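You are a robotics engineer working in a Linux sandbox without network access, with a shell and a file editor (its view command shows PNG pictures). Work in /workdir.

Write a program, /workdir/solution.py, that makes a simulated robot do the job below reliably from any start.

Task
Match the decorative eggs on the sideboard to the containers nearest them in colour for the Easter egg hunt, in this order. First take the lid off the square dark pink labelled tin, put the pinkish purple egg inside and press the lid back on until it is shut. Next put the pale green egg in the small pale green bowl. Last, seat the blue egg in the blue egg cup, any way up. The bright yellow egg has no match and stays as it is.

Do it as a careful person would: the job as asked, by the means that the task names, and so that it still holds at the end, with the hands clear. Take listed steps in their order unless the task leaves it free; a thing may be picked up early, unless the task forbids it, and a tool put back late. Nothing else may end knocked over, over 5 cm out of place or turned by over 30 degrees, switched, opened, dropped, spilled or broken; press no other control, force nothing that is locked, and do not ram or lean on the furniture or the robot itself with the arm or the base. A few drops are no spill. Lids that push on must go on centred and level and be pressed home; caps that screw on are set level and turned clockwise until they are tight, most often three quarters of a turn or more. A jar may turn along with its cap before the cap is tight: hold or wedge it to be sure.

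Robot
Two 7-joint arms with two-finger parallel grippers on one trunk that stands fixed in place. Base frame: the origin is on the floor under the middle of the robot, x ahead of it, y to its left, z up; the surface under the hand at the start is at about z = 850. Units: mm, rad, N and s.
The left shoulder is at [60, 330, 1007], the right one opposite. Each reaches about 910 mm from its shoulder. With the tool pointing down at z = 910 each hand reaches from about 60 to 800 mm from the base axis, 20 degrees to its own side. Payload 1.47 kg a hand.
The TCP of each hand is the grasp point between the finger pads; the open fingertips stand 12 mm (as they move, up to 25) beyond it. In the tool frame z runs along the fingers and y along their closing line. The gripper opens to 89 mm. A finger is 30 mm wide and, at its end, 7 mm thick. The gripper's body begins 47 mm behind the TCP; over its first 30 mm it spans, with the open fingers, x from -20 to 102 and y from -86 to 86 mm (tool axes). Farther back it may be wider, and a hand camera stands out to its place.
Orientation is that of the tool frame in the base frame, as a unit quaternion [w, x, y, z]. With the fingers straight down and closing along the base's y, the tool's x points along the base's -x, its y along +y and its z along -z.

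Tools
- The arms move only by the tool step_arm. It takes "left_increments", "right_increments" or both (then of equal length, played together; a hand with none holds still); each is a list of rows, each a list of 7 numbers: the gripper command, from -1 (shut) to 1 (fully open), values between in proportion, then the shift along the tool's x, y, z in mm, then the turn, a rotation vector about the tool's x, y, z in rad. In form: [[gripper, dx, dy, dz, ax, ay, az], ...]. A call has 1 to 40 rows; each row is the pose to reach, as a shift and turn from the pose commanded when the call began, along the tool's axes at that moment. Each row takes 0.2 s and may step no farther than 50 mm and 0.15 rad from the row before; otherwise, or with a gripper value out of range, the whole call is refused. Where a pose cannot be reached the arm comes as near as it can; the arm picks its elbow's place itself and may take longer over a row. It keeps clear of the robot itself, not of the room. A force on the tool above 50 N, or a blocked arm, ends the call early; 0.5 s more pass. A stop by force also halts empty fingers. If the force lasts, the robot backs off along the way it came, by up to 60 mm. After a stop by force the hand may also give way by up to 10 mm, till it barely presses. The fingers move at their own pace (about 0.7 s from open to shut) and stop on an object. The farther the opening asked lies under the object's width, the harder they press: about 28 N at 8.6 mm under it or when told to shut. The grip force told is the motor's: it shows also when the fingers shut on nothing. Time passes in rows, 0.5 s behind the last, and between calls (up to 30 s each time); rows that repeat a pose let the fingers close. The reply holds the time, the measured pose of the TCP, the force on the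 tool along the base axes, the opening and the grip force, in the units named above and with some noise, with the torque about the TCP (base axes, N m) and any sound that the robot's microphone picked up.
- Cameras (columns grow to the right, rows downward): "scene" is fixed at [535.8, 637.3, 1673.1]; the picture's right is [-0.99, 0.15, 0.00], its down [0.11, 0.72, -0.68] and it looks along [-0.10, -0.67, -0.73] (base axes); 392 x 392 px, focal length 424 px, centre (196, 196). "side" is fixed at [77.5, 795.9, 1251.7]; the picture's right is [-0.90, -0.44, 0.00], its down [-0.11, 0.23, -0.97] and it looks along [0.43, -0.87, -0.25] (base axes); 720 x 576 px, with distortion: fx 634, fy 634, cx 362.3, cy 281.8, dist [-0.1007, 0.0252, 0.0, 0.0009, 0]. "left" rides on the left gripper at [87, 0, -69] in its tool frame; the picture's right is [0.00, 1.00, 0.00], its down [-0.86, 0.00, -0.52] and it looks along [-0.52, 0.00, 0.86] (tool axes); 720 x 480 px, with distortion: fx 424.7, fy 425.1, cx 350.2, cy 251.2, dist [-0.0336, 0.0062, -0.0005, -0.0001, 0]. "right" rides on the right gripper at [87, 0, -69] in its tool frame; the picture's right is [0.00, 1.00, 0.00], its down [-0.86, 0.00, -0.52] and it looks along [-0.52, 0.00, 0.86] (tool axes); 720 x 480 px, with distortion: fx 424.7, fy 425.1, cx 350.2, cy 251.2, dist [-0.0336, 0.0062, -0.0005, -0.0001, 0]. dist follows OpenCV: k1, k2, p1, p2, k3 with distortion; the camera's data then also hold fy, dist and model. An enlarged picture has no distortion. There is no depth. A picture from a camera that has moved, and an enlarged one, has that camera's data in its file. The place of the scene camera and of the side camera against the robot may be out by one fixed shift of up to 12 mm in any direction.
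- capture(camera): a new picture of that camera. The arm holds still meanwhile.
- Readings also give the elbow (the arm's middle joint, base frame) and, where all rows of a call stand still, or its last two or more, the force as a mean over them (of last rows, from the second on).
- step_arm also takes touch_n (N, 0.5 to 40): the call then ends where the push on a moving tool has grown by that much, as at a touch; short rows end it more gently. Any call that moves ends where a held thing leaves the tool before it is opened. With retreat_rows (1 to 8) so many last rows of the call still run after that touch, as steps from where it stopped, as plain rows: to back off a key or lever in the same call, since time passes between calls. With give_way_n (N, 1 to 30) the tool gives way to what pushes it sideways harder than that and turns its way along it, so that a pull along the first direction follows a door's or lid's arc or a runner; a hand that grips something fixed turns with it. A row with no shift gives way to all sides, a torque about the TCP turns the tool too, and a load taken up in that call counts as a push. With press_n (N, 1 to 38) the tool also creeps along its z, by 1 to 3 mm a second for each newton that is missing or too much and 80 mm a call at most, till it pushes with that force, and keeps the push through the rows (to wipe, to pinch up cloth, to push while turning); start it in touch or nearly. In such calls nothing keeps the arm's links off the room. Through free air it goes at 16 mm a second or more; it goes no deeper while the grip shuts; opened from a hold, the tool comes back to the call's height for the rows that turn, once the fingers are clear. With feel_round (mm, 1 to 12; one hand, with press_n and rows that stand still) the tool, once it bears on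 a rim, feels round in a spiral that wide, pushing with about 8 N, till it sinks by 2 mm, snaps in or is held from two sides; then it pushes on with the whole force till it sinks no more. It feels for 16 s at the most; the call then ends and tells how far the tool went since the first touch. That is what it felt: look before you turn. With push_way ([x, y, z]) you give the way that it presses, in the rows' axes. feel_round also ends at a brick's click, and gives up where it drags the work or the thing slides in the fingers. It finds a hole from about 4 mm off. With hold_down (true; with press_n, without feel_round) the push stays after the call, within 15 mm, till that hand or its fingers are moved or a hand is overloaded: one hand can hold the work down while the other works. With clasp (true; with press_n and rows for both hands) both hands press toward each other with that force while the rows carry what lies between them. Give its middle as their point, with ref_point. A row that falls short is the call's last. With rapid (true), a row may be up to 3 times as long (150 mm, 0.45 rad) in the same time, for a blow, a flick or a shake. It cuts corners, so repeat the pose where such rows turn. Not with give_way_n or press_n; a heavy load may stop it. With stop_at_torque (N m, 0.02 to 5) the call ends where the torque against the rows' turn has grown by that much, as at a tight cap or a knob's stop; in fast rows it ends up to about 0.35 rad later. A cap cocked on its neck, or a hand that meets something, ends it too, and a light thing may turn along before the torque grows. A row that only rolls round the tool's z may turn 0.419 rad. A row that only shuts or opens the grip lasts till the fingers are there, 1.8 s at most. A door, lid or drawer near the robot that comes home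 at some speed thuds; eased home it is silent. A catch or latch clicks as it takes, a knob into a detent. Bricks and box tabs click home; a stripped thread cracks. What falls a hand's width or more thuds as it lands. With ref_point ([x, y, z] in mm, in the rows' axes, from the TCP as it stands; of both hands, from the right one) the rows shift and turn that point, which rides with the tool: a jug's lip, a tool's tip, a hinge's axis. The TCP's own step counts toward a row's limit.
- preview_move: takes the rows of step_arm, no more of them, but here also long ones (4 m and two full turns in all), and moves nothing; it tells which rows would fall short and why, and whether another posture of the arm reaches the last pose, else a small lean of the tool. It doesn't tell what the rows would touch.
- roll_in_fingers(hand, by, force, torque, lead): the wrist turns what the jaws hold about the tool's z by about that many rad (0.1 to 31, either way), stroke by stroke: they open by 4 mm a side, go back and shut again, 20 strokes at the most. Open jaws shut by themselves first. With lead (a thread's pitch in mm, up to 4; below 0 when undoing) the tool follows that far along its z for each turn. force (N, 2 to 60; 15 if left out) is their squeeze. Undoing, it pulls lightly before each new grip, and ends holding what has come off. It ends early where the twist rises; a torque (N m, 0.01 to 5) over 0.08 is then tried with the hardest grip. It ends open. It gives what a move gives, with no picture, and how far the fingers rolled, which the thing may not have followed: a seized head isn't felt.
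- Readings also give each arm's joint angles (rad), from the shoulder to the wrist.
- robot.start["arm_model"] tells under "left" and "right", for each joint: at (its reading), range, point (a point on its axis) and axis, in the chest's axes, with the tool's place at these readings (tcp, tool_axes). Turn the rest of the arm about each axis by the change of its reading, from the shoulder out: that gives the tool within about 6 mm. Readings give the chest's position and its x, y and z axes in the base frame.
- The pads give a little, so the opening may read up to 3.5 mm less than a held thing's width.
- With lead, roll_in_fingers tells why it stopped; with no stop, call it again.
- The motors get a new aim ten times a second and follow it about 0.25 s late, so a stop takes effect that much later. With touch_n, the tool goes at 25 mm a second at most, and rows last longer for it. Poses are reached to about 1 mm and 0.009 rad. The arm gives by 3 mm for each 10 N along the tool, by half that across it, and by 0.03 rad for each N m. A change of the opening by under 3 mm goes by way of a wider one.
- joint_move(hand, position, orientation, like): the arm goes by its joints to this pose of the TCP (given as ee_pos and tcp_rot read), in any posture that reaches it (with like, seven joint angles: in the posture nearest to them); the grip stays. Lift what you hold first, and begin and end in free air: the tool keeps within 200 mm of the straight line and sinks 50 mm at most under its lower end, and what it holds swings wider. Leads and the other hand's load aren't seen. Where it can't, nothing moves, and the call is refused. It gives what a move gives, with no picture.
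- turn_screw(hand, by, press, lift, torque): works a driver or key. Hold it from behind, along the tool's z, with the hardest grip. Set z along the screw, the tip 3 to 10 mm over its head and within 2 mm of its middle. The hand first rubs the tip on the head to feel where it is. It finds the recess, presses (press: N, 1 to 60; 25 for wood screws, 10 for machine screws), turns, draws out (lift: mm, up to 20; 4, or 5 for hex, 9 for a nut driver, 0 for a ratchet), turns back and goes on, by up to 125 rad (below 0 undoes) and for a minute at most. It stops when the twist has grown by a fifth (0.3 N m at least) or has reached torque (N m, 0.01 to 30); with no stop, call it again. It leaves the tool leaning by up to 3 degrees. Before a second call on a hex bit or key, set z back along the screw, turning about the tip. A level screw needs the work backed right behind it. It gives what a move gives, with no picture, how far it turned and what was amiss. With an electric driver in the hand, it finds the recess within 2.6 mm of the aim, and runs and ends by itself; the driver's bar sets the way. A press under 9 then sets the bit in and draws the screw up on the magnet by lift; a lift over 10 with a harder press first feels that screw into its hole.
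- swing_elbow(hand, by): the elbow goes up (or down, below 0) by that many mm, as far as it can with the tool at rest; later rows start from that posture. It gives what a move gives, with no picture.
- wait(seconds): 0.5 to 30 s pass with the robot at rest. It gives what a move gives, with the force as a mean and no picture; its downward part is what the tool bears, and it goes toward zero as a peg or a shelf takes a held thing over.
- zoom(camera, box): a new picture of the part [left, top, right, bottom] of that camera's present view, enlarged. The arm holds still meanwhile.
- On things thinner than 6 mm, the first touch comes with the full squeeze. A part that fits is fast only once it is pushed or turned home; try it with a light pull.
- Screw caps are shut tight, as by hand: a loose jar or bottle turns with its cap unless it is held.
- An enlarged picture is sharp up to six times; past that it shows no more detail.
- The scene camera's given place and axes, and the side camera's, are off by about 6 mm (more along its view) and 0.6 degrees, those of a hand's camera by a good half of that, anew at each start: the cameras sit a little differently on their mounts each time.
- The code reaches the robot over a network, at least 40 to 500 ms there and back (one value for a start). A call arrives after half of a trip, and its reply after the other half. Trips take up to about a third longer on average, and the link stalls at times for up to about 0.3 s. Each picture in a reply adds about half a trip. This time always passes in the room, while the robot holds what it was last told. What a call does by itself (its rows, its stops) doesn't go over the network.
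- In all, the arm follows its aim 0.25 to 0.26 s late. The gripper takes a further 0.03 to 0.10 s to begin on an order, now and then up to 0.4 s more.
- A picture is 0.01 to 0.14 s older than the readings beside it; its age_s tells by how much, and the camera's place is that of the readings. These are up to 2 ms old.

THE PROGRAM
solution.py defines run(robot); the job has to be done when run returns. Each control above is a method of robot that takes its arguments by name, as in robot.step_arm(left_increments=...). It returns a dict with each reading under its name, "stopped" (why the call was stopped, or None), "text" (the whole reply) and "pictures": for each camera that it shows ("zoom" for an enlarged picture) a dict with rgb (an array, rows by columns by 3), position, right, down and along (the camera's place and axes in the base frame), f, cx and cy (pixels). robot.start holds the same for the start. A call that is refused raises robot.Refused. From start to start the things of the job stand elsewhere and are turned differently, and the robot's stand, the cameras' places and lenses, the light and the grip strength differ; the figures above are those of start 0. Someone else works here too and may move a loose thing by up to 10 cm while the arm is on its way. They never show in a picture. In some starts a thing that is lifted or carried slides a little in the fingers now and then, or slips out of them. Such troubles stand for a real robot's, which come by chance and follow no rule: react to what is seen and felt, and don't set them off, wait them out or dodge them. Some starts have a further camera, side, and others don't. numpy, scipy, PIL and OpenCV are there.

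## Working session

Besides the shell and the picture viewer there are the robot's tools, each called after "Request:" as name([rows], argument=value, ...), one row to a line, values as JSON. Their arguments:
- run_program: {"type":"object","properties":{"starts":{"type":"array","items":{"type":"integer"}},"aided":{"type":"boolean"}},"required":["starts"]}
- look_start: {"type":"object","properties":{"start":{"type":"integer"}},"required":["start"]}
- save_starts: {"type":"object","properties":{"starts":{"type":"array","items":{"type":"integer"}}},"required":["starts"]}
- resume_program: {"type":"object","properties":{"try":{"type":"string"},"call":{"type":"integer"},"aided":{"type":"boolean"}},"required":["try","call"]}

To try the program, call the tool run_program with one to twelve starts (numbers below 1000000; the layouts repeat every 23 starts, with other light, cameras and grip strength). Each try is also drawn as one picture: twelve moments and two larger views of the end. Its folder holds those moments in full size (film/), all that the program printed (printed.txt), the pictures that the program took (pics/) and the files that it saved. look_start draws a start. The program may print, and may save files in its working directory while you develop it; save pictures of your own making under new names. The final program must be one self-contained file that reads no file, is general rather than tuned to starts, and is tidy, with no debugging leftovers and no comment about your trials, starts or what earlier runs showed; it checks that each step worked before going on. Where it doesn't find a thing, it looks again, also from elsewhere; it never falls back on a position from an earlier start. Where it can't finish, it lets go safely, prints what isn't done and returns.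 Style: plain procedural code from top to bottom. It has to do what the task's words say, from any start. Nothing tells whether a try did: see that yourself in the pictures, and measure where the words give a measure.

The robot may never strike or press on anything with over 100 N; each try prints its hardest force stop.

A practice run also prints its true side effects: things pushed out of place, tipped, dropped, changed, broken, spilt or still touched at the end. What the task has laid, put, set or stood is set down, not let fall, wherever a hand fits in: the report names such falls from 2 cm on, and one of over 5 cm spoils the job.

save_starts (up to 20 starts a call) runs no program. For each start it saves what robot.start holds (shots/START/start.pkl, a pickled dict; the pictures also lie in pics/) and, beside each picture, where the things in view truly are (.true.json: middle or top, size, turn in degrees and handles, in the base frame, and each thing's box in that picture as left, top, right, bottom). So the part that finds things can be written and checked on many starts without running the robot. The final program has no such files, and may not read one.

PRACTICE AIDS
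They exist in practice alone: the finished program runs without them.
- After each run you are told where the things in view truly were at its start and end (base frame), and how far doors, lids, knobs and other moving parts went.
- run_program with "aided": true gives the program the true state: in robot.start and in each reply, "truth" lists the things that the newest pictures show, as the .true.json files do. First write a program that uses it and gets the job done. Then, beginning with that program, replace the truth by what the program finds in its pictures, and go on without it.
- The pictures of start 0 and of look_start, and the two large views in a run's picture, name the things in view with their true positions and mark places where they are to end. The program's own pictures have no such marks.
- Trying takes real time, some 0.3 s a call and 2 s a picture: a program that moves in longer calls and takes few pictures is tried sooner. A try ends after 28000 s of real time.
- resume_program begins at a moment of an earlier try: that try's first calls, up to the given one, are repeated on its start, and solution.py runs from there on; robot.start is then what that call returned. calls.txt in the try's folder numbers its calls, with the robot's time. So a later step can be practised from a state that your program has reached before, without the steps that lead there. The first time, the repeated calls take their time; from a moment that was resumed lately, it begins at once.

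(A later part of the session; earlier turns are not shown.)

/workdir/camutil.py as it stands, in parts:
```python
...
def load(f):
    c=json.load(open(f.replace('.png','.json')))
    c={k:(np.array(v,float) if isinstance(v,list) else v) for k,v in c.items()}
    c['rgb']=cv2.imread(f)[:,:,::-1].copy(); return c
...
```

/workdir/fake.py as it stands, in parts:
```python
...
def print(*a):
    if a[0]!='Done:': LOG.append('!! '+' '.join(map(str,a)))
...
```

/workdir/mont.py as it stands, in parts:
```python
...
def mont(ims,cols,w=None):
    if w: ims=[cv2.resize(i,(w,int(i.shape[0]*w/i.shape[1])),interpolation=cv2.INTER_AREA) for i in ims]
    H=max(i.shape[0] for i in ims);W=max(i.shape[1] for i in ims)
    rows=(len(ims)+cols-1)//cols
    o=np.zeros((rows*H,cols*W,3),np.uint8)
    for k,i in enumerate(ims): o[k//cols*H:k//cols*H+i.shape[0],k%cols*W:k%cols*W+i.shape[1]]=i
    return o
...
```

```bash
cd /workdir && cat src/3_motion.py
```

```text
# ---------------------------------------------------------------- planning

# Room that each thing takes up, as upright prisms: half width, corner radius, bottom, top.
BULK = {"lamp": [(90, 90, 0, 220), (135, 135, 215, 320), (122, 122, 320, 425)],
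        "teapot": [(75, 75, 0, 150), (130, 130, 0, 120)], "bowl": [(70, 70, 0, 46)], "cup": [(26, 26, 0, 62)],
        "shut tin": [(41, 15, 0, 116)], "open tin": [(37, 12, 0, 113)], "lid": [(41, 15, 0, 18)],
        **{name: [(26, 26, -20, 26)] for name in EGGS}}
# Balls that fill the hand (x, y, z in the tool frame, radius) and a finger (y beyond the pad, z from the tip).
HAND_BALLS = [(0, -30, -71, 26), (0, 0, -71, 26), (0, 30, -71, 26), (0, -20, -105, 37), (0, 20, -105, 37),
              (0, -18, -138, 40), (0, 18, -138, 40), (-42, -12, -104, 22), (-42, 12, -104, 22),
              (91, 0, -82, 23), (66, 0, -101, 12), (0, 0, -175, 44)]
FINGER_BALLS = [(-11, 3.5, -4, 5), (11, 3.5, -4, 5), (-11, 3.5, -20, 5), (11, 3.5, -20, 5), (0, 6, -18, 8),
                (0, 6, -34, 10), (0, 11, -48, 9), (0, 24, -59, 10), (0, 36, -73, 11)]
UPPER_ARM = 65.0
# Balls that fill the arm: joint, way along its axis, joint and way along that axis too, radius.
ARM_BALLS = [(6, -60, 6, 0, 45), (6, -115, 6, 0, 45), (5, 0, 5, -35, 50), (5, 0, 5, 35, 50),
             (4, -70, 5, -30, 50), (4, -70, 5, 30, 50), (4, -140, 5, 0, 58), (4, -205, 5, 0, 52), (4, -270, 5, 0, 55),
             (4, -335, 5, 0, 55), (3, 0, 3, -40, UPPER_ARM), (3, 0, 3, 40, UPPER_ARM),
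             (2, -60, 2, 0, UPPER_ARM), (2, -140, 2, 0, UPPER_ARM)]
FINGER_MARGIN, HAND_MARGIN, ARM_MARGIN = 4.0, 7.0, 15.0
AMPLE = 3.0                       # so many margins of room are all that a move needs
WRIST, STRETCH = 247.0, 735.0     # the wrist's way behind the TCP, and its greatest way from the shoulder
POSTS = [(60, 330, 1007, 90), (60, -330, 1007, 90), (-110, 0, 1600, 100)]   # the robot's own: x, y, top, radius
WORK_WIDTH = 1300.0


def frame(azimuth, pitch):
    """Tool axes with the fingers towards the azimuth and pitched down (degrees); level, the camera is on top."""
    ahead, pitch = heading(azimuth), np.radians(pitch)
    x, z = ahead * np.sin(pitch) + UP * np.cos(pitch), ahead * np.cos(pitch) - UP * np.sin(pitch)
    return np.column_stack([x, np.cross(z, x), z])


def other_hand(hand):
    return HANDS[1 - HANDS.index(hand)]


def posture(hand):
    return np.array(link["readings"][hand + "_joint angles"], float)


def tool_pose(hand):
    w, x, y, z = link["readings"][hand + "_tcp_rot"]
    return np.array(link["readings"][hand + "_ee_pos"], float), Rotation.from_quat([x, y, z, w]).as_matrix()


def kinematics(hand, postures):
    """For rows of joint angles: the tool's positions and axes, and each joint's point and axis."""
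    model = arms[hand]["model"]
    rotation, shift = np.tile(np.eye(3), (len(postures), 1, 1)), model["chest"]
    points, axes = [], []
    for point, axis, angles in zip(model["point"], model["axis"], (postures - model["at"]).T):
        points.append(rotation @ point + shift)
        axes.append(rotation @ axis)
        rotation = rotation @ turn(angles[:, None] * axis)
        shift = points[-1] - rotation @ point
    return rotation @ model["tcp"] + shift, rotation @ model["tool_axes"].T, np.stack(points, 1), np.stack(axes, 1)


def solve(hand, postures, positions, rotations, rounds):
    """Follow tool poses with the least joint motion. Gives the postures and their ease (1 is just enough)."""
    for _ in range(rounds):
        position, rotation, points, axes = kinematics(hand, postures)
        error = np.hstack([(positions - position) / 300,
                           Rotation.from_matrix(rotations @ rotation.transpose(0, 2, 1)).as_rotvec()])
        jacobian = np.concatenate([np.cross(axes, position[:, None] - points) / 300, axes], axis=2)
        square = jacobian.transpose(0, 2, 1) @ jacobian
        step = (jacobian @ np.linalg.solve(square + 1e-3 * np.eye(6), error[..., None]))[..., 0]
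        postures = postures + step / np.maximum(1, 2 * abs(step).max(1, keepdims=True))
    low, high = arms[hand]["model"]["range"].T
    ease = np.minimum(np.minimum(postures - low, high - postures).min(1) / 0.12,
                      np.sqrt(abs(np.linalg.eigvalsh(square)[:, 0])) / 0.08)
    return postures, np.where(np.linalg.norm(error, axis=1) < 0.005, ease, -1.0)


def hand_balls(hand, positions, rotations, opening):
    """The hand and its load as balls: centres for each pose, radii and margins."""
    finger = np.array(FINGER_BALLS) + [0, opening / 2, fingertip(opening), 0]
    local = np.vstack([HAND_BALLS, finger, finger * [1, -1, 1, 1]])
    if arms[hand]["load"]:
        corners = SHAPES[arms[hand]["load"]][0][::5] @ arms[hand]["hold"][1].T + arms[hand]["hold"][0]
        local = np.vstack([local, np.column_stack([corners, np.full(len(corners), 4.0)])])
    margins = np.where(np.arange(len(local)) < len(HAND_BALLS), HAND_MARGIN, FINGER_MARGIN)
    return positions[:, None] + local[:, :3] @ rotations.transpose(0, 2, 1), local[:, 3], margins


def arm_balls(hand, postures, opening):
    """The whole arm as balls: centres for each posture, radii and margins."""
    positions, rotations, points, axes = kinematics(hand, postures)
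    sense = arms[hand]["model"]["sense"]
    arm = [points[:, a] + way * sense[a] * axes[:, a] + aside * axes[:, b] for a, way, b, aside, _ in ARM_BALLS]
    centres, radii, margins = hand_balls(hand, positions, rotations, opening)
    return (np.hstack([centres, np.stack(arm, 1)]), np.append(radii, np.array(ARM_BALLS)[:, 4]),
            np.append(margins, np.full(len(arm), ARM_MARGIN)))


def distance_to(name, place, points):
    """How far points are from the room that a thing takes up."""
    local = (points - place[:3]) @ turn(place[3] * UP)
    gaps = []
    for half, corner, bottom, top in BULK[name]:
        aside = np.linalg.norm(np.maximum(abs(local[..., :2]) - (half - corner), 0), axis=-1) - corner
        above = np.maximum(bottom - local[..., 2], local[..., 2] - top)
        gaps.append(np.hypot(np.maximum(aside, 0), np.maximum(above, 0)) + np.minimum(np.maximum(aside, above), 0))
    return np.min(gaps, axis=0)


def clearance(hand, balls, touching=(), partner=None):
    """Room round each set of balls, in margins (1 is just enough). The fingers may be at what they are touching.

    The other arm counts as it stands, or in all the postures given as partner.
    """
    centres, radii, margins = balls
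    gaps = np.minimum(link["wall"] - centres[..., 0], WORK_WIDTH / 2 - abs(centres[..., 1]))
    around = {"table": centres[..., 2] - TABLE, **{name: distance_to(name, things[name], centres) for name in things}}
    for name, gap in around.items():
        gaps = np.minimum(gaps, gap + 1000 * (name in touching) * (margins == FINGER_MARGIN))
    for x, y, top, radius in POSTS:
        gap = np.linalg.norm(np.minimum([x, y, top] - centres, [np.inf, np.inf, 0]), axis=-1) - radius
        gaps = np.minimum(gaps, gap + 1000 * (radii == UPPER_ARM))
    other = other_hand(hand)
    theirs, sizes, _ = arm_balls(other, posture(other)[None] if partner is None else partner, arms[other]["opening"])
    for their in theirs:
        gaps = np.minimum(gaps, (cdist(centres.reshape(-1, 3), their) - sizes).min(1).reshape(gaps.shape))
    return ((gaps - radii) / margins).min(1)


def follow(hand, postures, start, end, opening, touching, partner=None):
    """Simulate straight moves between poses. Gives the last postures and the least ease or clearance."""
    (positions, rotations), least = start, np.inf
    turns = Rotation.from_matrix(rotations.transpose(0, 2, 1) @ end[1]).as_rotvec()
    count = 2 + int(max(np.linalg.norm(end[0] - positions, axis=1).max() / 30, abs(turns).max() / 0.15))
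    for share in np.linspace(0, 1, count):
        postures, ease = solve(hand, postures, positions + share * (end[0] - positions),
                               rotations @ turn(share * turns), 4)
        room = clearance(hand, arm_balls(hand, postures, opening), touching, partner)
        least = np.minimum(least, np.minimum(ease, room))
    return postures, least


def rank(hand, options, opening, touching=(), partner=None):
    """Rank options (hover pose, end pose, cost), best first: index, hover posture, end posture, worth."""
    if not options:
        return []
    hovers, ends = ([np.array([option[k][part] for option in options]) for part in (0, 1)] for k in (0, 1))
    costs, model = np.array([option[2] for option in options]), arms[hand]["model"]
    room = np.minimum(*(clearance(hand, hand_balls(hand, *poses, opening), touching, partner) for poses in (hovers, ends)))
    stretch = np.linalg.norm(ends[0] - WRIST * ends[1][..., 2] - model["point"][0] - model["chest"], axis=1)
    room = np.minimum(room, (STRETCH - stretch) / 15)
    seeds = chance.uniform(-1, 1, (30, 7)) * [1.1, 0.8, 1.5, 0.7, 2.8, 1.4, 3]
    seeds = np.vstack([posture(hand), seeds + [0.7, 0, 0, 1.6, 0, 0.9, 0]])
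    order = [k for k in np.argsort(costs - np.minimum(room, AMPLE)) if room[k] >= 1]
    ranked = []
    while order and not ranked:
        index, order = np.repeat(order[:40], len(seeds)), order[40:]
        goals = [part[index] for part in ends]
        postures = solve(hand, np.tile(seeds, (len(index) // len(seeds), 1)), *goals, 22)[0]
        postures, ease = solve(hand, wrap(postures), *goals, 1)
        keep = (ease >= 1) & (abs(postures[:, 2]) < 2.2)
        if not keep.any():
            continue
        index, postures = index[keep], postures[keep]
        firsts, least = follow(hand, postures, [part[index] for part in ends], [part[index] for part in hovers],
                               opening, touching, partner)
        worth = np.minimum(least, AMPLE) - costs[index] - 0.1 * np.linalg.norm(firsts - posture(hand), axis=1)
        for k in np.argsort(-worth):
            alike = [abs(entry[1] - firsts[k]).max() < 1 for entry in ranked if entry[0] == index[k]]
            if least[k] >= 1 and len(alike) < 2 and not any(alike):
                ranked.append((index[k], firsts[k], postures[k], worth[k]))
    return ranked


def rank_with_sequel(ranked, sequel):
    """Rank anew by what can follow: the sequel of an entry gives the ranked options of the next move."""
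    pairs = list(itertools.islice(((entry, after) for entry in ranked for after in sequel(entry)[:1]), 8))
    return sorted([(*entry[:3], entry[3] + after[3]) for entry, after in pairs], key=lambda entry: -entry[3])


def route(hand, goal):
    """Postures that lead to the goal with room to spare, or None. A load is kept low."""
    here, opening, (low, high) = posture(hand), arms[hand]["opening"], arms[hand]["model"]["range"].T
    drift = [-60, 60 * SIDES[hand], 140]
    shares = np.clip(chance.uniform(-0.4, 1.4, (160, 1)), 0, 1)
    sizes = chance.uniform(0.1, 1, shares.shape)
    bases, ends = here + shares * (goal - here), kinematics(hand, np.array([here, goal]))[0]
    positions = ends[0] + shares * (ends[1] - ends[0]) + sizes * chance.normal(drift, 110, (len(shares), 3))
    nodes = solve(hand, bases, positions, kinematics(hand, bases)[1], 10)[0]
    nodes = np.clip(nodes + sizes ** 2 * chance.normal(0, 0.15, nodes.shape), low + 0.1, high - 0.1)
    nodes = np.vstack([here, goal, nodes[clearance(hand, arm_balls(hand, nodes, opening)) >= AMPLE]])
    heights = (kinematics(hand, nodes)[0][:, 2] - TABLE) / (200 if arms[hand]["load"] else 2000)
    costs = cdist(nodes, nodes, "chebyshev") + 0.5 + heights + heights[:, None]
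    checked = set()
    while len(checked) < 500:
        distances, before = dijkstra(costs, indices=0, return_predecessors=True)
        if distances[1] > 1000:
            break
        chain = [1]
        while chain[0]:
            chain.insert(0, before[chain[0]])
        fresh = [leg for leg in zip(chain, chain[1:]) if leg not in checked]
        if not fresh:
            return nodes[chain]
        for a, b in fresh:
            checked.update([(a, b), (b, a)])
            way = np.linspace(nodes[a], nodes[b], 4 + int(abs(nodes[a] - nodes[b]).max() / 0.03))
            room = clearance(hand, arm_balls(hand, way, opening))
            wanted = min(AMPLE + 1, room[0], room[-1])
            blocked = room.min() < min(2.0, 0.8 * wanted, wanted - 0.1)
            costs[a, b] = costs[b, a] = costs[a, b] + (1000 if blocked else max(0, wanted - room.min()))
    return None


# ---------------------------------------------------------------- moving

def note(reply, hand, aim):
    """Keep a move's readings and the pose now commanded; notice a load that has left the fingers."""
    link["readings"] = reply
    arms[hand]["aim"] = tool_pose(hand) if reply["stopped"] else aim
    for each in HANDS:
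        load = arms[each]["load"]
        if load and reply[each + "_gripper_width"] < arms[each]["opening"] - 6:
            arms[each]["load"] = None
            raise Trouble(f"the {title(load)} has slipped out of the fingers")
    return reply["stopped"]


def step(hand, rows, aim, **options):
    rows = [[arms[hand]["command"], *map(float, row)] for row in rows]
    return note(link["robot"].step_arm(**{hand + "_increments": rows}, **options), hand, aim)


def set_fingers(hand, opening):
    """Ask for an opening; gives the opening that the fingers reach."""
    arms[hand]["load"], arms[hand]["command"] = None, float(np.clip(2 * opening / OPEN - 1, -1, 1))
    step(hand, np.zeros((3, 6)), arms[hand]["aim"])
    arms[hand]["opening"] = link["readings"][hand + "_gripper_width"]
    return arms[hand]["opening"]


def burden(hand):
    """The weight that a hand bears."""
    step(hand, np.zeros((8, 6)), arms[hand]["aim"])
    return -link["readings"][hand + "_contact_force"][2]


def glide(hand, position, rotation, pace=25.0, touch=None):
    """Move straight to a pose, easing in and out. Gives True where a touch ended the move early."""
    here, axes = arms[hand]["aim"]
    move = np.concatenate([axes.T @ (position - here), Rotation.from_matrix(axes.T @ rotation).as_rotvec()])
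    count = int(np.clip(1.6 * max(np.linalg.norm(move[:3]) / pace, np.linalg.norm(move[3:]) / 0.12) + 1, 2, 38))
    shares = 0.5 - 0.5 * np.cos(np.pi * np.minimum(np.arange(1, count + 2) / count, 1))
    if step(hand, shares[:, None] * move, (position, rotation), **({"touch_n": touch} if touch else {})):
        if touch:
            return True
        raise Trouble(f"the {hand} hand was stopped on its way")
    if np.linalg.norm(tool_pose(hand)[0] - position) > 5 + 0.4 * (touch or 0):
        raise Trouble(f"the {hand} hand fell short of its aim")
    return False


def shift(hand, offset, **options):
    position, rotation = arms[hand]["aim"]
    return glide(hand, position + offset, rotation, **options)


def travel(hand, ranked):
    """Go by the joints to the hover posture of the best ranked option that has a route; gives its index."""
    for index, goal, _, _ in ranked[:8]:
        chain = route(hand, goal)
        if chain is None:
            continue
        for start, end in zip(chain, chain[1:]):
            hops = np.linspace(start, end, 2 + int(abs(end - start)[:6].max() / 0.7))[1:]
            for hop, position, rotation in zip(hops, *kinematics(hand, hops)[:2]):
                x, y, z, w = Rotation.from_matrix(rotation).as_quat().tolist()
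                reply = link["robot"].joint_move(hand=hand, position=position.tolist(), orientation=[w, x, y, z],
                                                 like=hop.tolist())
                if note(reply, hand, (position, rotation)) or abs(posture(hand) - hop).max() > 0.3:
                    raise Trouble(f"the {hand} arm did not follow its route")
        return index
    raise Trouble(f"the {hand} arm has no free way")
```

```bash
cd /workdir && cat src/4_task.py src/8_log.py src/9_truth.py
```

```text
# ---------------------------------------------------------------- ways to look, grip and let go

def viewpoints(point, distance, elevations, azimuths):
    """Options from which a hand camera looks at a point; the first elevation is the best."""
    options = []
    for elevation, azimuth in itertools.product(elevations, azimuths):
        rotation = frame(azimuth, elevation - 31)
        pose = point - rotation @ (LENS + distance * LENS_AXES[2]), rotation
        options.append((pose, pose, abs(elevation - elevations[0]) / 30))
    return options


def finger_drop(rotation, opening):
    """Height of the fingers' lowest corner over the TCP."""
    return fingertip(opening) * rotation[2, 2] - 15 * abs(rotation[2, 0]) - (opening / 2 + 10) * abs(rotation[2, 1])


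def lid_grips(place, seat):
    options = []
    for k, pitch, draw in itertools.product(range(4), range(60, 121, 10), (0, 1)):
        rotation = frame(place[3] + k * np.pi / 2, pitch)
        position = place[:3] + (seat + 2 - finger_drop(rotation, LID_WIDTH)) * UP
        hover = position + 65 * UP - 35 * draw * heading(place[3] + k * np.pi / 2)
        options.append(((hover, rotation), (position, rotation), abs(pitch - 90) / 40 + 0.3 * draw))
    return options


def tin_holds(place, hand):
    """Options to hold the tin under its lid, from the hand's own side rather than from the far one."""
    options = []
    stances = (25, 20, 58), (15, 16, 60), (8, 16, 68), (35, 25, 52), (135, -30, 48), (145, -27, 58)
    for k, (pitch, short, height) in itertools.product(range(4), stances):
        azimuth = place[3] + k * np.pi / 2
        position, rotation = place[:3] - short * heading(azimuth) + height * UP, frame(azimuth, pitch)
        cost = 0.5 * (pitch > 90) + 6 * max(0, SIDES[hand] * rotation[1, 2])
        options.append(((position - 55 * rotation[:, 2], rotation), (position, rotation), cost))
    return options


def lid_releases(hold, place, seat=LID_SEAT):
    """Options that bring a lid, held like this, level and square onto a place."""
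    (offset, axes), options = hold, []
    for k, draw in itertools.product(range(4), (0, 1)):
        rotation = turn((place[3] + k * np.pi / 2) * UP) @ axes.T
        position = place[:3] + seat * UP - rotation @ offset
        hover = position + 50 * UP - 35 * draw * np.cross(UP, rotation[:, 1])
        options.append(((hover, rotation), (position, rotation), 0.3 * draw))
    return options


def egg_grips(name, place):
    width, lying = EGGS[name][0], place[4] > 1
    depth, best = {"pink": (7, 90), "green": (12, 75), "blue": (11, 115)}[name]
    options = []
    for k, pitch, roll in itertools.product(range(24), range(best % 10 + 20, 146, 10), (0, 0.25, -0.25)):
        askew = abs(np.sin(k * np.pi / 12)) * lying
        if name != "blue" or askew < 0.3:
            rotation = frame(place[3] + k * np.pi / 12, pitch) @ turn([roll, 0, 0])
            position = place[:3] - (fingertip(width) - depth) * rotation[:, 2]
            position[2] = max(position[2], TABLE + 3 - finger_drop(rotation, width))
            hover = position - 50 * rotation[:, 2] + 35 * UP
            options.append(((hover, rotation), (position, rotation), 2 * askew + abs(pitch - best) / 60 + 4 * abs(roll)))
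    return options


def egg_releases(name, hold, place):
    """Options that leave an egg, held like this, in its container."""
    (offset, axes), width, options = hold, EGGS[name][0], []
    if HOMES[name] == "open tin":
        # The fingers fit into the tin across its corners.
        for k, pitch in itertools.product(range(4), (90, 82, 98, 75, 105)):
            rotation = frame(place[3] + np.pi / 4 + k * np.pi / 2, pitch)
            position = place[:3] + (TIN_HEIGHT - 20) * UP - (4 + abs(pitch - 90) / 3) * rotation[:, 2]
            options.append(((position - 85 * rotation[:, 2], rotation), (position, rotation), abs(pitch - 90) / 10))
        return options
    for k, pitch in itertools.product(range(24), range(15, 146, 10)):
        rotation = frame(k * np.pi / 12, pitch)
        centre, upright = rotation @ offset, (rotation @ axes)[2, 2]
        if HOMES[name] == "bowl" and 40 < pitch < 120:
            bottom = (SHAPES[name][0] @ (rotation @ axes).T)[:, 2].min() + centre[2]
            height, lift, cost = BOWL_FLOOR - min(bottom, finger_drop(rotation, width)), 80, abs(pitch - 75) / 60
        elif HOMES[name] == "cup" and abs(upright) > 0.95:
            height, lift = CUP_HEIGHT + 1 - finger_drop(rotation, width), 50
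            cost = 20 * (1 - abs(upright)) + 0.3 * (upright > 0)
        else:
            continue
        position = place[:3] - centre * [1, 1, 0] + height * UP
        options.append(((position + lift * UP, rotation), (position, rotation), cost))
    return options


def held_like(pose, place):
    """A thing's offset and axes in the tool frame."""
    return pose[1].T @ (place[:3] - pose[0]), pose[1].T @ attitude(place)


# ---------------------------------------------------------------- the job

def park(hand):
    """Take an empty hand out of the way, to where its camera overlooks the sideboard."""
    side = SIDES[hand]
    poses = [(np.array([x, side * y, TABLE + 420]), frame(np.pi + side * yaw, 90))
             for x, y, yaw in itertools.product((230, 190), (230, 300), (0, 0.3, -0.3))]
    if all(np.linalg.norm(tool_pose(hand)[0] - pose[0]) > 10 for pose in poses):
        options = [(pose, pose, 0.1 * k) for k, pose in enumerate(poses)]
        travel(hand, rank(hand, options, arms[hand]["opening"]))


def require(name):
    if name not in things:
        raise Trouble(f"the {title(name)} is nowhere to be seen")
    return things[name]


def approach(hands, name, options_at, opening, sequel=None):
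    """Hover at a thing with the handier of these hands, and see it from there.

    Gives the hand, its hover pose and its end pose for where the thing is now. The sequel ranks
    the move that is to follow an option.
    """
    touching = (name, "table")
    for _ in range(5):
        options, ranks = options_at(require(name)), {}
        for hand in hands:
            ranks[hand] = rank(hand, options, opening, touching)
            if sequel:
                ranks[hand] = rank_with_sequel(ranks[hand], lambda entry: sequel(hand, options[entry[0]], entry))
        hand = max(hands, key=lambda each: ranks[each][0][3] if ranks[each] else -np.inf)
        if not arms[hand]["load"] and abs(arms[hand]["opening"] - opening) > 2:
            set_fingers(hand, opening)
        index = travel(hand, ranks[hand])
        hands = (hand,)
        if name not in look(hand):
            things.pop(name, None)
            continue
        fresh = options_at(things[name])
        if len(fresh) == len(options):
            (hover, end, _), planned = fresh[index], options[index][1]
            if np.linalg.norm(end[0] - planned[0]) < 15 and np.trace(end[1].T @ planned[1]) > 2.9:
                way = [[part[None] for part in pose] for pose in (hover, end)]
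                if follow(hand, posture(hand)[None], *way, opening, touching)[1] > 0.5:
                    return hand, hover, end
    raise Trouble(f"the {title(name)} does not stay where it was seen")


def grasp(hand, name, least, most):
    """Shut the fingers on a thing and check its width."""
    if not least < set_fingers(hand, least - 10) < most:
        raise Trouble(f"the fingers missed the {title(name)}")


def holder(name):
    return next((hand for hand in HANDS if arms[hand]["load"] == name), None)


def take_lid(name, seat, sequel):
    """Grip the lid where it sits or lies. Gives the hand and its hover pose."""
    hand, hover, end = approach(HANDS, name, lambda place: lid_grips(place, seat), OPEN, sequel)
    glide(hand, end[0] + 28 * UP, end[1])
    if glide(hand, *end, touch=4):
        raise Trouble("a finger came down on the lid")
    grasp(hand, "lid", LID_WIDTH - 5, LID_WIDTH + 3)
    return hand, hover


def pull_lid_off():
    """One hand pulls the lid up while the other holds the tin down."""
    def holds_beside(hand, _, entry):
        partner = np.array([entry[2], 0.6 * entry[2] + 0.4 * entry[1]])
        return rank(other_hand(hand), tin_holds(things["shut tin"], other_hand(hand)), OPEN, ("shut tin",), partner)

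    hand, above = take_lid("shut tin", LID_SEAT, holds_beside)
    helper, (position, rotation) = other_hand(hand), tool_pose(hand)
    holds = tin_holds(things["shut tin"], helper)
    raised = solve(hand, posture(hand)[None], position + 24 * UP, rotation, 5)[0][0]
    set_fingers(helper, OPEN)
    hover, end, _ = holds[travel(helper, rank(helper, holds, OPEN, ("shut tin",), np.array([posture(hand), raised])))]
    if glide(helper, *end, touch=4):
        raise Trouble("a finger met the tin")
    grasp(helper, "tin", TIN_WIDTH - 4, TIN_WIDTH + 3)
    things["open tin"] = things.pop("shut tin")
    arms[hand].update(load="lid", hold=held_like(tool_pose(hand), things["open tin"] + [0, 0, LID_SEAT, 0, 0]))
    shift(hand, 24 * UP, pace=4)
    set_fingers(helper, OPEN)
    glide(helper, *hover)
    park(helper)
    glide(hand, above[0] - 15 * UP, above[1])


def lay_lid_down(hand):
    """Lay the lid on a free part of the sideboard near the tin."""
    tin, options, places = things["open tin"], [], []
    for x, y in itertools.product(link["wall"] - TABLE_DEPTH + np.arange(85, 360, 30), tin[1] + np.arange(-300, 301, 30)):
        room = min(distance_to(name, place, np.array([x, y, TABLE + 15])) for name, place in things.items())
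        for place in np.array([[x, y, TABLE, yaw, 0] for yaw in (tin[3], tin[3] + np.pi / 4)]) if room > 70 else ():
            for hover, end, _ in lid_releases(arms[hand]["hold"], place, 0)[::2]:
                options.append((hover, end, np.hypot(x - tin[0], y - tin[1]) / 100 + max(0, 120 - room) / 15))
                places.append(place)
    index = travel(hand, rank(hand, options, OPEN, ("table",)))
    hover, end, _ = options[index]
    glide(hand, end[0] + 10 * UP, end[1])
    glide(hand, end[0] - 6 * UP, end[1], pace=3, touch=2)
    set_fingers(hand, OPEN)
    things["lid"] = places[index]
    glide(hand, *hover)
    look(hand)
    park(hand)


def open_tin():
    if "open tin" not in things:
        pull_lid_off()
    if holder("lid"):
        lay_lid_down(holder("lid"))


def move_egg(name):
    """Pick an egg up and set it in its container."""
    (width, length), home = EGGS[name], HOMES[name]

    def releases_after(hand, option, _):
        return rank(hand, egg_releases(name, held_like(option[1], things[name]), things[home]), width, (home, "table"))

    hand = holder(name)
    if not hand:
        require(home)
        hand, hover, end = approach(HANDS, name, lambda place: egg_grips(name, place), width + 24, releases_after)
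        glide(hand, (hover[0] + end[0]) / 2, end[1])
        if glide(hand, *end, touch=3):
            raise Trouble(f"a finger met something at the {title(name)}")
        grasp(hand, name, width - 5, length + 3)
        arms[hand].update(load=name, hold=held_like(tool_pose(hand), things.pop(name)))
        glide(hand, *hover)
        look(hand)
    _, hover, end = approach((hand,), home, lambda place: egg_releases(name, arms[hand]["hold"], place), width)
    glide(hand, 0.6 * hover[0] + 0.4 * end[0], end[1])
    if glide(hand, end[0] - 4 * UP * (home == "bowl"), end[1], pace=4, touch=2):
        if tool_pose(hand)[0][2] > end[0][2] + 10:
            raise Trouble(f"the {title(name)} met the rim of the {home}")
        shift(hand, UP)
    set_fingers(hand, arms[hand]["opening"] + (5 if home == "open tin" else 10))
    glide(hand, *hover)
    look(hand)
    park(hand)


def press_lid(hand, seated, rotation):
    """Feel for where the lid slips over the rim, press it home and try it with a light pull."""
    rings = [radius * heading(angle) for radius, count in ((0, 1), (1.6, 6), (3.0, 10))
             for angle in np.arange(count) * 2 * np.pi / count]
    for offset in rings:
        glide(hand, seated + offset + 21 * UP, rotation, pace=10)
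        glide(hand, seated + offset + 5 * UP, rotation, pace=3, touch=3)
        if tool_pose(hand)[0][2] < seated[2] + 8:
            break
    else:
        shift(hand, 30 * UP)
        raise Trouble("the lid does not go over the rim")
    for force in (18, 30):
        shift(hand, -20 * UP, pace=2, touch=force)
        position = tool_pose(hand)[0]
        glide(hand, position + 4 * UP, rotation, pace=2)
        if burden(hand) > TIN_WEIGHT / 2:
            shift(hand, -10 * UP, pace=1.5, touch=8)
            return
    shift(hand, 40 * UP)
    raise Trouble("the lid does not catch")


def shut_tin():
    """Pick the lid up and press it home."""
    def releases_after(hand, option, _):
        options = lid_releases(held_like(option[1], things["lid"]), things["open tin"])
        return rank(hand, options, LID_WIDTH, ("open tin",))

    hand = holder("lid")
    if not hand:
        require("open tin")
        hand, hover = take_lid("lid", 0, releases_after)
        arms[hand].update(load="lid", hold=held_like(tool_pose(hand), things.pop("lid")))
        glide(hand, *hover)
        look(hand)
    _, hover, end = approach((hand,), "open tin", lambda place: lid_releases(arms[hand]["hold"], place), LID_WIDTH)
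    press_lid(hand, *end)
    set_fingers(hand, OPEN)
    things["shut tin"] = things.pop("open tin")
    glide(hand, end[0] + 30 * UP, end[1])
    glide(hand, *hover)
    look(hand)
    park(hand)


def prepare(robot):
    things.clear()
    link.update(robot=robot, readings=robot.start)
    for hand in HANDS:
        model = {key: np.array(value, float) for key, value in robot.start["arm_model"][hand].items()}
        model["chest"] = np.array(robot.start["chest position"], float)
        chain = np.vstack([model["point"][:1], model["point"], model["tcp"]])
        model["sense"] = np.sign(((chain[2:] - chain[:-2]) * model["axis"]).sum(1))
        arms[hand] = {"model": model, "opening": robot.start[hand + "_gripper_width"], "command": 1.0, "load": None,
                      "aim": tool_pose(hand)}
    survey()
    for hand in HANDS:
        park(hand)
        look(hand)


def back_off():
    """After trouble, empty hands open and draw back along their fingers."""
    for hand in HANDS:
        position, rotation = tool_pose(hand)
        if position[2] < TABLE + 150:
            if not arms[hand]["load"]:
                set_fingers(hand, min(OPEN, arms[hand]["opening"] + 12))
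                glide(hand, position - 50 * rotation[:, 2] + 15 * UP, rotation)


def run(robot):
    prepare(robot)
    steps = [("take the lid off the tin", open_tin),
             ("put the pink egg in the tin", lambda: move_egg("pink")),
             ("press the lid back on", shut_tin),
             ("put the green egg in the bowl", lambda: move_egg("green")),
             ("seat the blue egg in the egg cup", lambda: move_egg("blue"))]
    for number, (words, action) in enumerate(steps):
        for _ in range(1):
            try:
                action()
                print("Done:", words)
                break
            except (Trouble, robot.Refused) as trouble:
                print(f"Trying to {words}: {trouble}")
                back_off()
        else:
            print("Not done:", "; ".join(words for words, _ in steps[number:]))
            break


# ---- development only
import pickle, time, traceback
np.set_printoptions(precision=1, suppress=True, linewidth=200)
LOGF = []
def say(*a):
    with open('log.txt', 'a') as f: print(f"{link['readings']['clock']:6.1f}", *a, file=f)
def note(reply, hand, aim, _f=note):
    link['readings'] = reply
    ex = [l[:200].replace('the force on the tool changed by as much as was asked','touch') for l in reply['text'].split('\n') if not l.startswith(('left', 'right', 'clock', 'chest', 'stops so'))]
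    import sys
    fr = sys._getframe(1)
    while fr.f_code.co_name in ('step',): fr = fr.f_back
    say(fr.f_code.co_name, hand[0], np.array(reply[hand + '_ee_pos']), 'e', np.array(reply[hand + '_ee_pos']) - aim[0], 'F', np.array(reply[hand + '_contact_force']), 'w', reply[hand + '_gripper_width'], *ex)
    return _f(reply, hand, aim)
class Tap:
    def __init__(s, r): s.r = r; s.start = r.start; s.Refused = r.Refused
    def __getattr__(s, n): return getattr(s.r, n)
    def capture(s, camera):
        rep = s.r.capture(camera=camera); k = dict(rep['pictures'][camera])
        k['png'] = cv2.imencode('.png', k.pop('rgb'))[1]
        LOGF.append(dict(hand=camera, pic=k, truth=rep.get('truth'), things={n: p.copy() for n, p in things.items()}, link={a: b for a, b in link.items() if a not in ('robot', 'readings')},
                         readings={a: b for a, b in link['readings'].items() if a not in ('pictures', 'truth')},
                         arms={h: dict(arms[h]) for h in HANDS}))
        say('capture', len(LOGF) - 1, camera); link['truth'] = rep.get('truth')
        return rep
def run(robot, _f=run):
    t = time.time()
    try: _f(Tap(robot))
    finally:
        pickle.dump(LOGF, open('looks.pkl', 'wb')); print('cpu', round(time.process_time()))
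def absorb(truth):
    seen = set()
    for t in truth:
        c = np.array(t['centre'], float); n = t['name']; yaw = np.radians(t.get('yaw', 0))
        if n == 'tea tin': n = 'open tin' if 'open tin' in things or link.get('opened') else 'shut tin'; p = [*c[:2], 850, yaw, 0]
        elif n == 'lid' and c[2] < 880 and not holder('lid'): p = [*c[:2], 850, yaw, 0]
        elif n in ('small bowl', 'egg cup'): n = n.split()[1]; p = [*c[:2], 850, 0, 0]
        elif n == 'decorative egg':
            n = {37: 'yellow', 34: 'green', 38: None}[int(t['size'][0])]
            if n is None:
                d = {m: np.linalg.norm(things[m][:2] - c[:2]) for m in ('pink', 'blue') if m in things}
                if not d or min(d.values()) > 100: continue
                n = min(d, key=d.get)
            lying = abs(t['tilt'] - 90) < 45
            p = [*(c - 3.5 * heading(yaw - np.pi / 2)), yaw - np.pi / 2, np.pi / 2] if lying else [*(c - 3 * UP), 0, 0]
            if holder(n) or c[2] > 880: continue
        else: continue
        p = np.array(p, float)
        if n in things and ('tin' in n or n == 'lid'): p[3] = things[n][3] + wrap(p[3] - things[n][3], np.pi / 2)
        things[n] = p; seen.add(n)
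    return seen
def survey():
    tr = {t['name']: t for t in link['robot'].start['truth']}
    L = min(LAYOUTS.values(), key=lambda L: np.linalg.norm(np.subtract(L['tin'], tr['tea tin']['centre'])))
    for n in ('lamp', 'teapot', 'bowl', 'cup'): things[n] = np.array([*L[n][:2], 850, 0, 0.])
    things['shut tin'] = np.array([*L['tin'][:2], 850, np.radians(L['yaw']), 0])
    for n in ('pink', 'blue'): things[n] = np.array([L[n][0], L[n][1] - 3.5, 868, np.pi / 2, np.pi / 2])
    things['yellow'] = np.array([*L['yellow'][:2], 871.5, 0, 0])
    things['green'] = np.array([*L['green'][:2], 869, 0, 0]) if L['green'][2] > 870 else np.array([*L['green'][:2], 866, np.radians(L['green_yaw'] - 90), np.pi / 2])
    link['wall'] = 748 + L['off'][0]
def look(hand):
    link['robot'].capture(camera=hand)
    say('  truth', [(t['name'][-3:], t['centre'], t.get('yaw'), t.get('tilt')) for t in link['truth'] if t['name'] in ('tea tin', 'lid', 'decorative egg', 'egg cup')])
    absorb(link['truth']); return set(things)
```

```bash
cd /workdir && cat data.py camutil.py mm.py ed.py fake.py fk_all.sh; ls runs shots/0 shots/0/pics; cat shots/0/pics/000_left.true.json
```

```text
import json,pickle,glob,numpy as np
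def layout(s):
    th={}
    for k in range(s%23,120,23):
      for f in glob.glob(f'shots/{k}/pics/*.true.json'):
        for t in json.load(open(f))['things']:
            n=t['name']
            if n=='decorative egg':
                n={37:'yellow',34:'green',38:'x'}[int(t['size'][0])]
                if n=='x': n='x%d'%t['centre'][0]
            th[n]=t
    xs=sorted(k for k in th if k[0]=='x')
    th['pink']=th.pop(xs[0]);th['blue']=th.pop(xs[1])
    o=np.array(th['pink']['centre'][:2])-[393,250]
    L={k:np.array(th[n]['centre'],float) for k,n in dict(pink='pink',blue='blue',green='green',cup='egg cup',bowl='small bowl',tin='tea tin').items()}
    L['yellow']=np.array([653+o[0],60+o[1],875.]);L['lamp']=np.array([528+o[0],-370+o[1],1060.]);L['teapot']=np.array([486+o[0],447+o[1],909.])
    L['yaw']=th['tea tin']['yaw'];L['off']=o;L['green_tilt']=th['green']['tilt'];L['green_yaw']=th['green']['yaw']
    return L
def start(s): return pickle.load(open(f'shots/{s}/start.pkl','rb'))
import json,cv2,numpy as np
def load(f):
    c=json.load(open(f.replace('.png','.json')))
    c={k:(np.array(v,float) if isinstance(v,list) else v) for k,v in c.items()}
    c['rgb']=cv2.imread(f)[:,:,::-1].copy(); return c
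def proj(c,P):
    d=np.asarray(P,float)-c['position'];z=d@c['along'];x=d@c['right']/z;y=d@c['down']/z
    if 'dist' in c:
        k1,k2,p1,p2,k3=c['dist'];r=x*x+y*y;s=1+k1*r+k2*r*r+k3*r**3
        x,y=x*s+2*p1*x*y+p2*(r+2*x*x),y*s+p1*(r+2*y*y)+2*p2*x*y
    return np.stack([c['cx']+c['f']*x,c['cy']+c.get('fy',c['f'])*y],-1)
def rect(c,o,a,b,ra,rb,k=3,grid=20,gam=0.6):
    A,B=np.meshgrid(np.arange(ra[0],ra[1],1/k),np.arange(rb[0],rb[1],1/k))
    uv=proj(c,np.array(o)+A[...,None]*np.array(a)+B[...,None]*np.array(b)).astype(np.float32)
    im=cv2.remap(c['rgb'][:,:,::-1].copy(),uv[...,0],uv[...,1],cv2.INTER_CUBIC)
    im=(255*(im/255.)**gam).astype(np.uint8)
    if grid:
      for v in range(-1000,1500,grid):
        if ra[0]<=v<ra[1]: x=int((v-ra[0])*k);im[:,x]=im[:,x]//2+np.array([0,127,0],np.uint8);cv2.putText(im,str(v),(x+1,10),0,.35,(0,255,255))
        if rb[0]<=v<rb[1]: y=int((v-rb[0])*k);im[y]=im[y]//2+np.array([0,127,0],np.uint8);cv2.putText(im,str(v),(0,y-1),0,.35,(0,255,255))
    return im
import sys,cv2,glob
from mont import mont
# usage: mm.py out cols width files...
fs=[f for a in sys.argv[4:] for f in sorted(glob.glob(a))]
ims=[]
for f in fs:
    im=cv2.imread(f); cv2.putText(im,f.split('/')[-1][:-4],(5,22),0,0.7,(0,255,255),2); ims.append(im)
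cv2.imwrite('view/'+sys.argv[1]+'.jpg',mont(ims,int(sys.argv[2]),int(sys.argv[3])),[1,90])
def sub(f,a,b):
    s=open(f).read();assert a in s,(f,a);open(f,'w').write(s.replace(a,b))
def between(f,a,b,new):
    s=open(f).read();i=s.index(a);j=s.index(b,i+1) if b else len(s);open(f,'w').write(s[:i]+new+s[j:])
H,V,M,T='src/1_head.py','src/2_vision.py','src/3_motion.py','src/4_task.py'
"""kinematic stand-in robot for planner tests"""
import sys,time
exec(''.join(open('src/'+f).read() for f in('1_head.py','2_vision.py','3_motion.py','4_task.py')))
from data import *
np.set_printoptions(precision=2,suppress=True,linewidth=170)
def truth_things(s):
    L=layout(s);T={}
    for n in('lamp','teapot','bowl','cup'): T[n]=np.array([*L[n][:2],850,0,0.])
    T['shut tin']=np.array([*L['tin'][:2],850,np.radians(L['yaw']),0])
    for n in('pink','blue'): T[n]=np.array([L[n][0],L[n][1]-3.5,868,np.pi/2,np.pi/2])
    T['yellow']=np.array([*L['yellow'][:2],871.5,0,0])
    T['green']=np.array([*L['green'][:2],869,0,0]) if L['green'][2]>870 else np.array([*L['green'][:2],866,np.radians(L['green_yaw']-90),np.pi/2])
    return T,748+L['off'][0]
class Fake:
    class Refused(Exception): pass
    def __init__(s,n): s.start=start(n);s.r=dict(s.start);s.r['stopped']=None;s.n=0;s.hops=0
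    def put(s,h,q):
        p,R=kinematics(h,q[None])[:2];x,y,z,w=Rotation.from_matrix(R[0]).as_quat()
        s.r=dict(s.r);s.r.update({h+'_joint angles':q,h+'_ee_pos':p[0],h+'_tcp_rot':[w,x,y,z]});s.n+=1;return s.r
    def joint_move(s,hand,position,orientation,like): s.hops+=1;return s.put(hand,np.array(like))
    def step_arm(s,**k):
        h='left' if 'left_increments' in k else 'right';rows=np.array(k[h+'_increments']);p,R=tool_pose(h);q=posture(h)[None]
        for r in rows: q,e=solve(h,q,p+R@r[1:4],R@turn(r[4:]),5)
        if e[0]<.5: print('   low ease',h,e)
        w=(rows[-1,0]+1)*44.5
        if w>s.r[h+'_gripper_width']+1 or not abs(rows[:,1:]).any():
            for n,pl in things.items():
                if np.linalg.norm(pl[:2]-p[:2])<45 and p[2]<975 and (n in EGGS or n in('shut tin','lid')): w=max(w,EGGS[n][0] if n in EGGS else 82 if p[2]>950 or n=='lid' else 74)
            s.r[h+'_gripper_width']=w
        return s.put(h,q[0])
def survey():
    T,link['wall']=truth_things(S);things.update(T)
    if JIT:
        g=np.random.default_rng(S+1000*JIT);n=g.choice(['pink','blue','green','cup','bowl','shut tin'])
        for _ in range(100):
            p=T[n].copy();p[:2]+=g.uniform(50,100)*heading(g.uniform(0,7))[:2];p[3]+=g.uniform(-1,1)
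            r=BULK[n][0][0]
            if link['wall']-460+r+10<p[0]<link['wall']-r-5 and all(distance_to(m,T[m],p[:3]+15*UP)>r+20 for m in T if m!=n): things[n]=p;LOG.append(f'[moved {n} {p[:2].round()}]');break
def look(hand): return set(things)
_ap=approach
def approach(hands,name,*a,**k):
    hand,hover,end=_ap(hands,name,*a,**k);R=end[1];h=np.cross(R[:,1],UP)
    az=np.degrees(np.arctan2(-h[1],-h[0]));pitch=np.degrees(np.arctan2(-R[2,2],R[2,0]))
    LOG.append(f'{name[:4]}:{hand[0]}{az:.0f}/{pitch:.0f}');return hand,hover,end
import builtins
def print(*a):
    if a[0]!='Done:': LOG.append('!! '+' '.join(map(str,a)))
if __name__=='__main__':
    JIT=int(sys.argv[1])
    for S in (map(int,sys.argv[2:]) if sys.argv[2:] else range(23)):
        LOG=[];t=time.time();r=Fake(S);run(r);builtins.print(S,f'{time.time()-t:.0f}s',r.n,r.hops,*LOG,flush=True)
export OMP_NUM_THREADS=1; python3 fake.py $1 $(seq 0 11) > /tmp/a.txt & python3 fake.py $1 $(seq 12 22) > /tmp/b.txt; wait; cat /tmp/a.txt /tmp/b.txt | sed 's/!! Not done.*//' | cut -c1-230
runs:
011_start0
013_start0
014_start0
015_start0
016_start0
016_start12
016_start7

shots/0:
pics
start.pkl

shots/0/pics:
000_left.json
000_left.png
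000_left.true.json
000_right.json
000_right.png
000_right.true.json
000_scene.json
000_scene.png
000_scene.true.json
000_side.json
000_side.png
000_side.true.json
{"time_s": 0.0, "things": [{"name": "tea tin", "centre": [396.0, -119.0, 906.0], "size": [74.0, 74.0, 113.0], "yaw": 10.0, "tilt": 0, "foot_top_z": [850.0, 963.0], "box": [32, 84, 149, 180]}, {"name": "decorative egg", "centre": [393.0, 250.0, 868.0], "size": [38.0, 36.0, 50.0], "yaw": 180.0, "tilt": 87, "foot_top_z": [849.0, 887.0], "box": [423, 105, 472, 144]}, {"name": "decorative egg", "centre": [633.0, -181.0, 872.0], "size": [34.0, 32.0, 44.0], "yaw": 47.0, "tilt": 0, "foot_top_z": [850.0, 894.0], "box": [89, 292, 120, 321]}, {"name": "small bowl", "centre": [625.0, 211.0, 873.0], "size": [140.0, 136.0, 46.0], "yaw": -97.0, "tilt": 0, "foot_top_z": [850.0, 896.0], "box": [344, 263, 455, 355]}, {"name": "decorative egg", "centre": [463.0, 150.0, 868.0], "size": [38.0, 36.0, 50.0], "yaw": 180.0, "tilt": 87, "foot_top_z": [849.0, 887.0], "box": [329, 169, 374, 204]}, {"name": "egg cup", "centre": [622.0, -32.0, 881.0], "size": [50.0, 50.0, 62.0], "yaw": -142.0, "tilt": 0, "foot_top_z": [850.0, 912.0], "box": [184, 279, 233, 335]}, {"name": "lid", "centre": [396.0, -119.0, 957.0], "size": [82.0, 82.0, 18.0], "yaw": 10.0, "tilt": 0, "foot_top_z": [948.0, 966.0], "box": [-16, 103, 107, 202]}, {"name": "table lamp switch", "centre": [444.0, -370.0, 942.0], "handles": [[442.0, -370.0, 942.0]], "moves": "slides", "axis": [1.0, 0.0, 0.0], "now": -0.0, "shut_open": [0.0, 2.0]}, {"name": "table lamp", "centre": [528.0, -370.0, 1060.0], "size": [260.0, 260.0, 420.0], "yaw": -90.0, "tilt": 0, "foot_top_z": [850.0, 1270.0], "handles": [[528.0, -370.0, 1067.0]], "box": [-27, 214, -10, 281]}, {"name": "teapot lid", "centre":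 [486.0, 447.0, 979.0], "size": [86.0, 86.0, 40.0], "yaw": -120.0, "tilt": 0, "foot_top_z": [959.0, 999.0], "handles": [[486.0, 447.0, 995.0]], "box": [612, 209, 705, 287]}]}
```

```bash
cd /workdir && cat mont.py && python3 - <<'E'
import pickle,cv2,numpy as np
from mont import mont
L=pickle.load(open('runs/016_start0/looks.pkl','rb'))
ims=[]
for i,l in enumerate(L):
    im=cv2.imdecode(l['pic']['png'],1)[:,:,::-1].copy()
    cv2.putText(im,f"{i} {l['hand']}",(5,25),0,.9,(0,255,255),2);ims.append(im)
cv2.imwrite('view/a.jpg',mont(ims,4,500),[1,90])
print(len(L),L[0]['pic'].keys())
E
python3 mm.py b 2 720 'shots/5/pics/*.png'
```

```text
import pickle,sys,cv2,numpy as np
def mont(ims,cols,w=None):
    if w: ims=[cv2.resize(i,(w,int(i.shape[0]*w/i.shape[1])),interpolation=cv2.INTER_AREA) for i in ims]
    H=max(i.shape[0] for i in ims);W=max(i.shape[1] for i in ims)
    rows=(len(ims)+cols-1)//cols
    o=np.zeros((rows*H,cols*W,3),np.uint8)
    for k,i in enumerate(ims): o[k//cols*H:k//cols*H+i.shape[0],k%cols*W:k%cols*W+i.shape[1]]=i
    return o
if __name__=='__main__':
    cam=sys.argv[1];a,b=int(sys.argv[2]),int(sys.argv[3]);cols=int(sys.argv[4]);w=int(sys.argv[5])
    ims=[]
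    for s in range(a,b):
        st=pickle.load(open(f'shots/{s}/start.pkl','rb'))
        im=st['pictures'][cam]['rgb'][:,:,::-1].copy()
        cv2.putText(im,str(s),(5,25),0,0.9,(0,255,255),2)
        ims.append(im)
    cv2.imwrite(f'view/m_{cam}_{a}.png',mont(ims,cols,w))
20 dict_keys(['position', 'right', 'down', 'along', 'f', 'cx', 'cy', 'fy', 'dist', 'model', 'age_s', 'png'])
```

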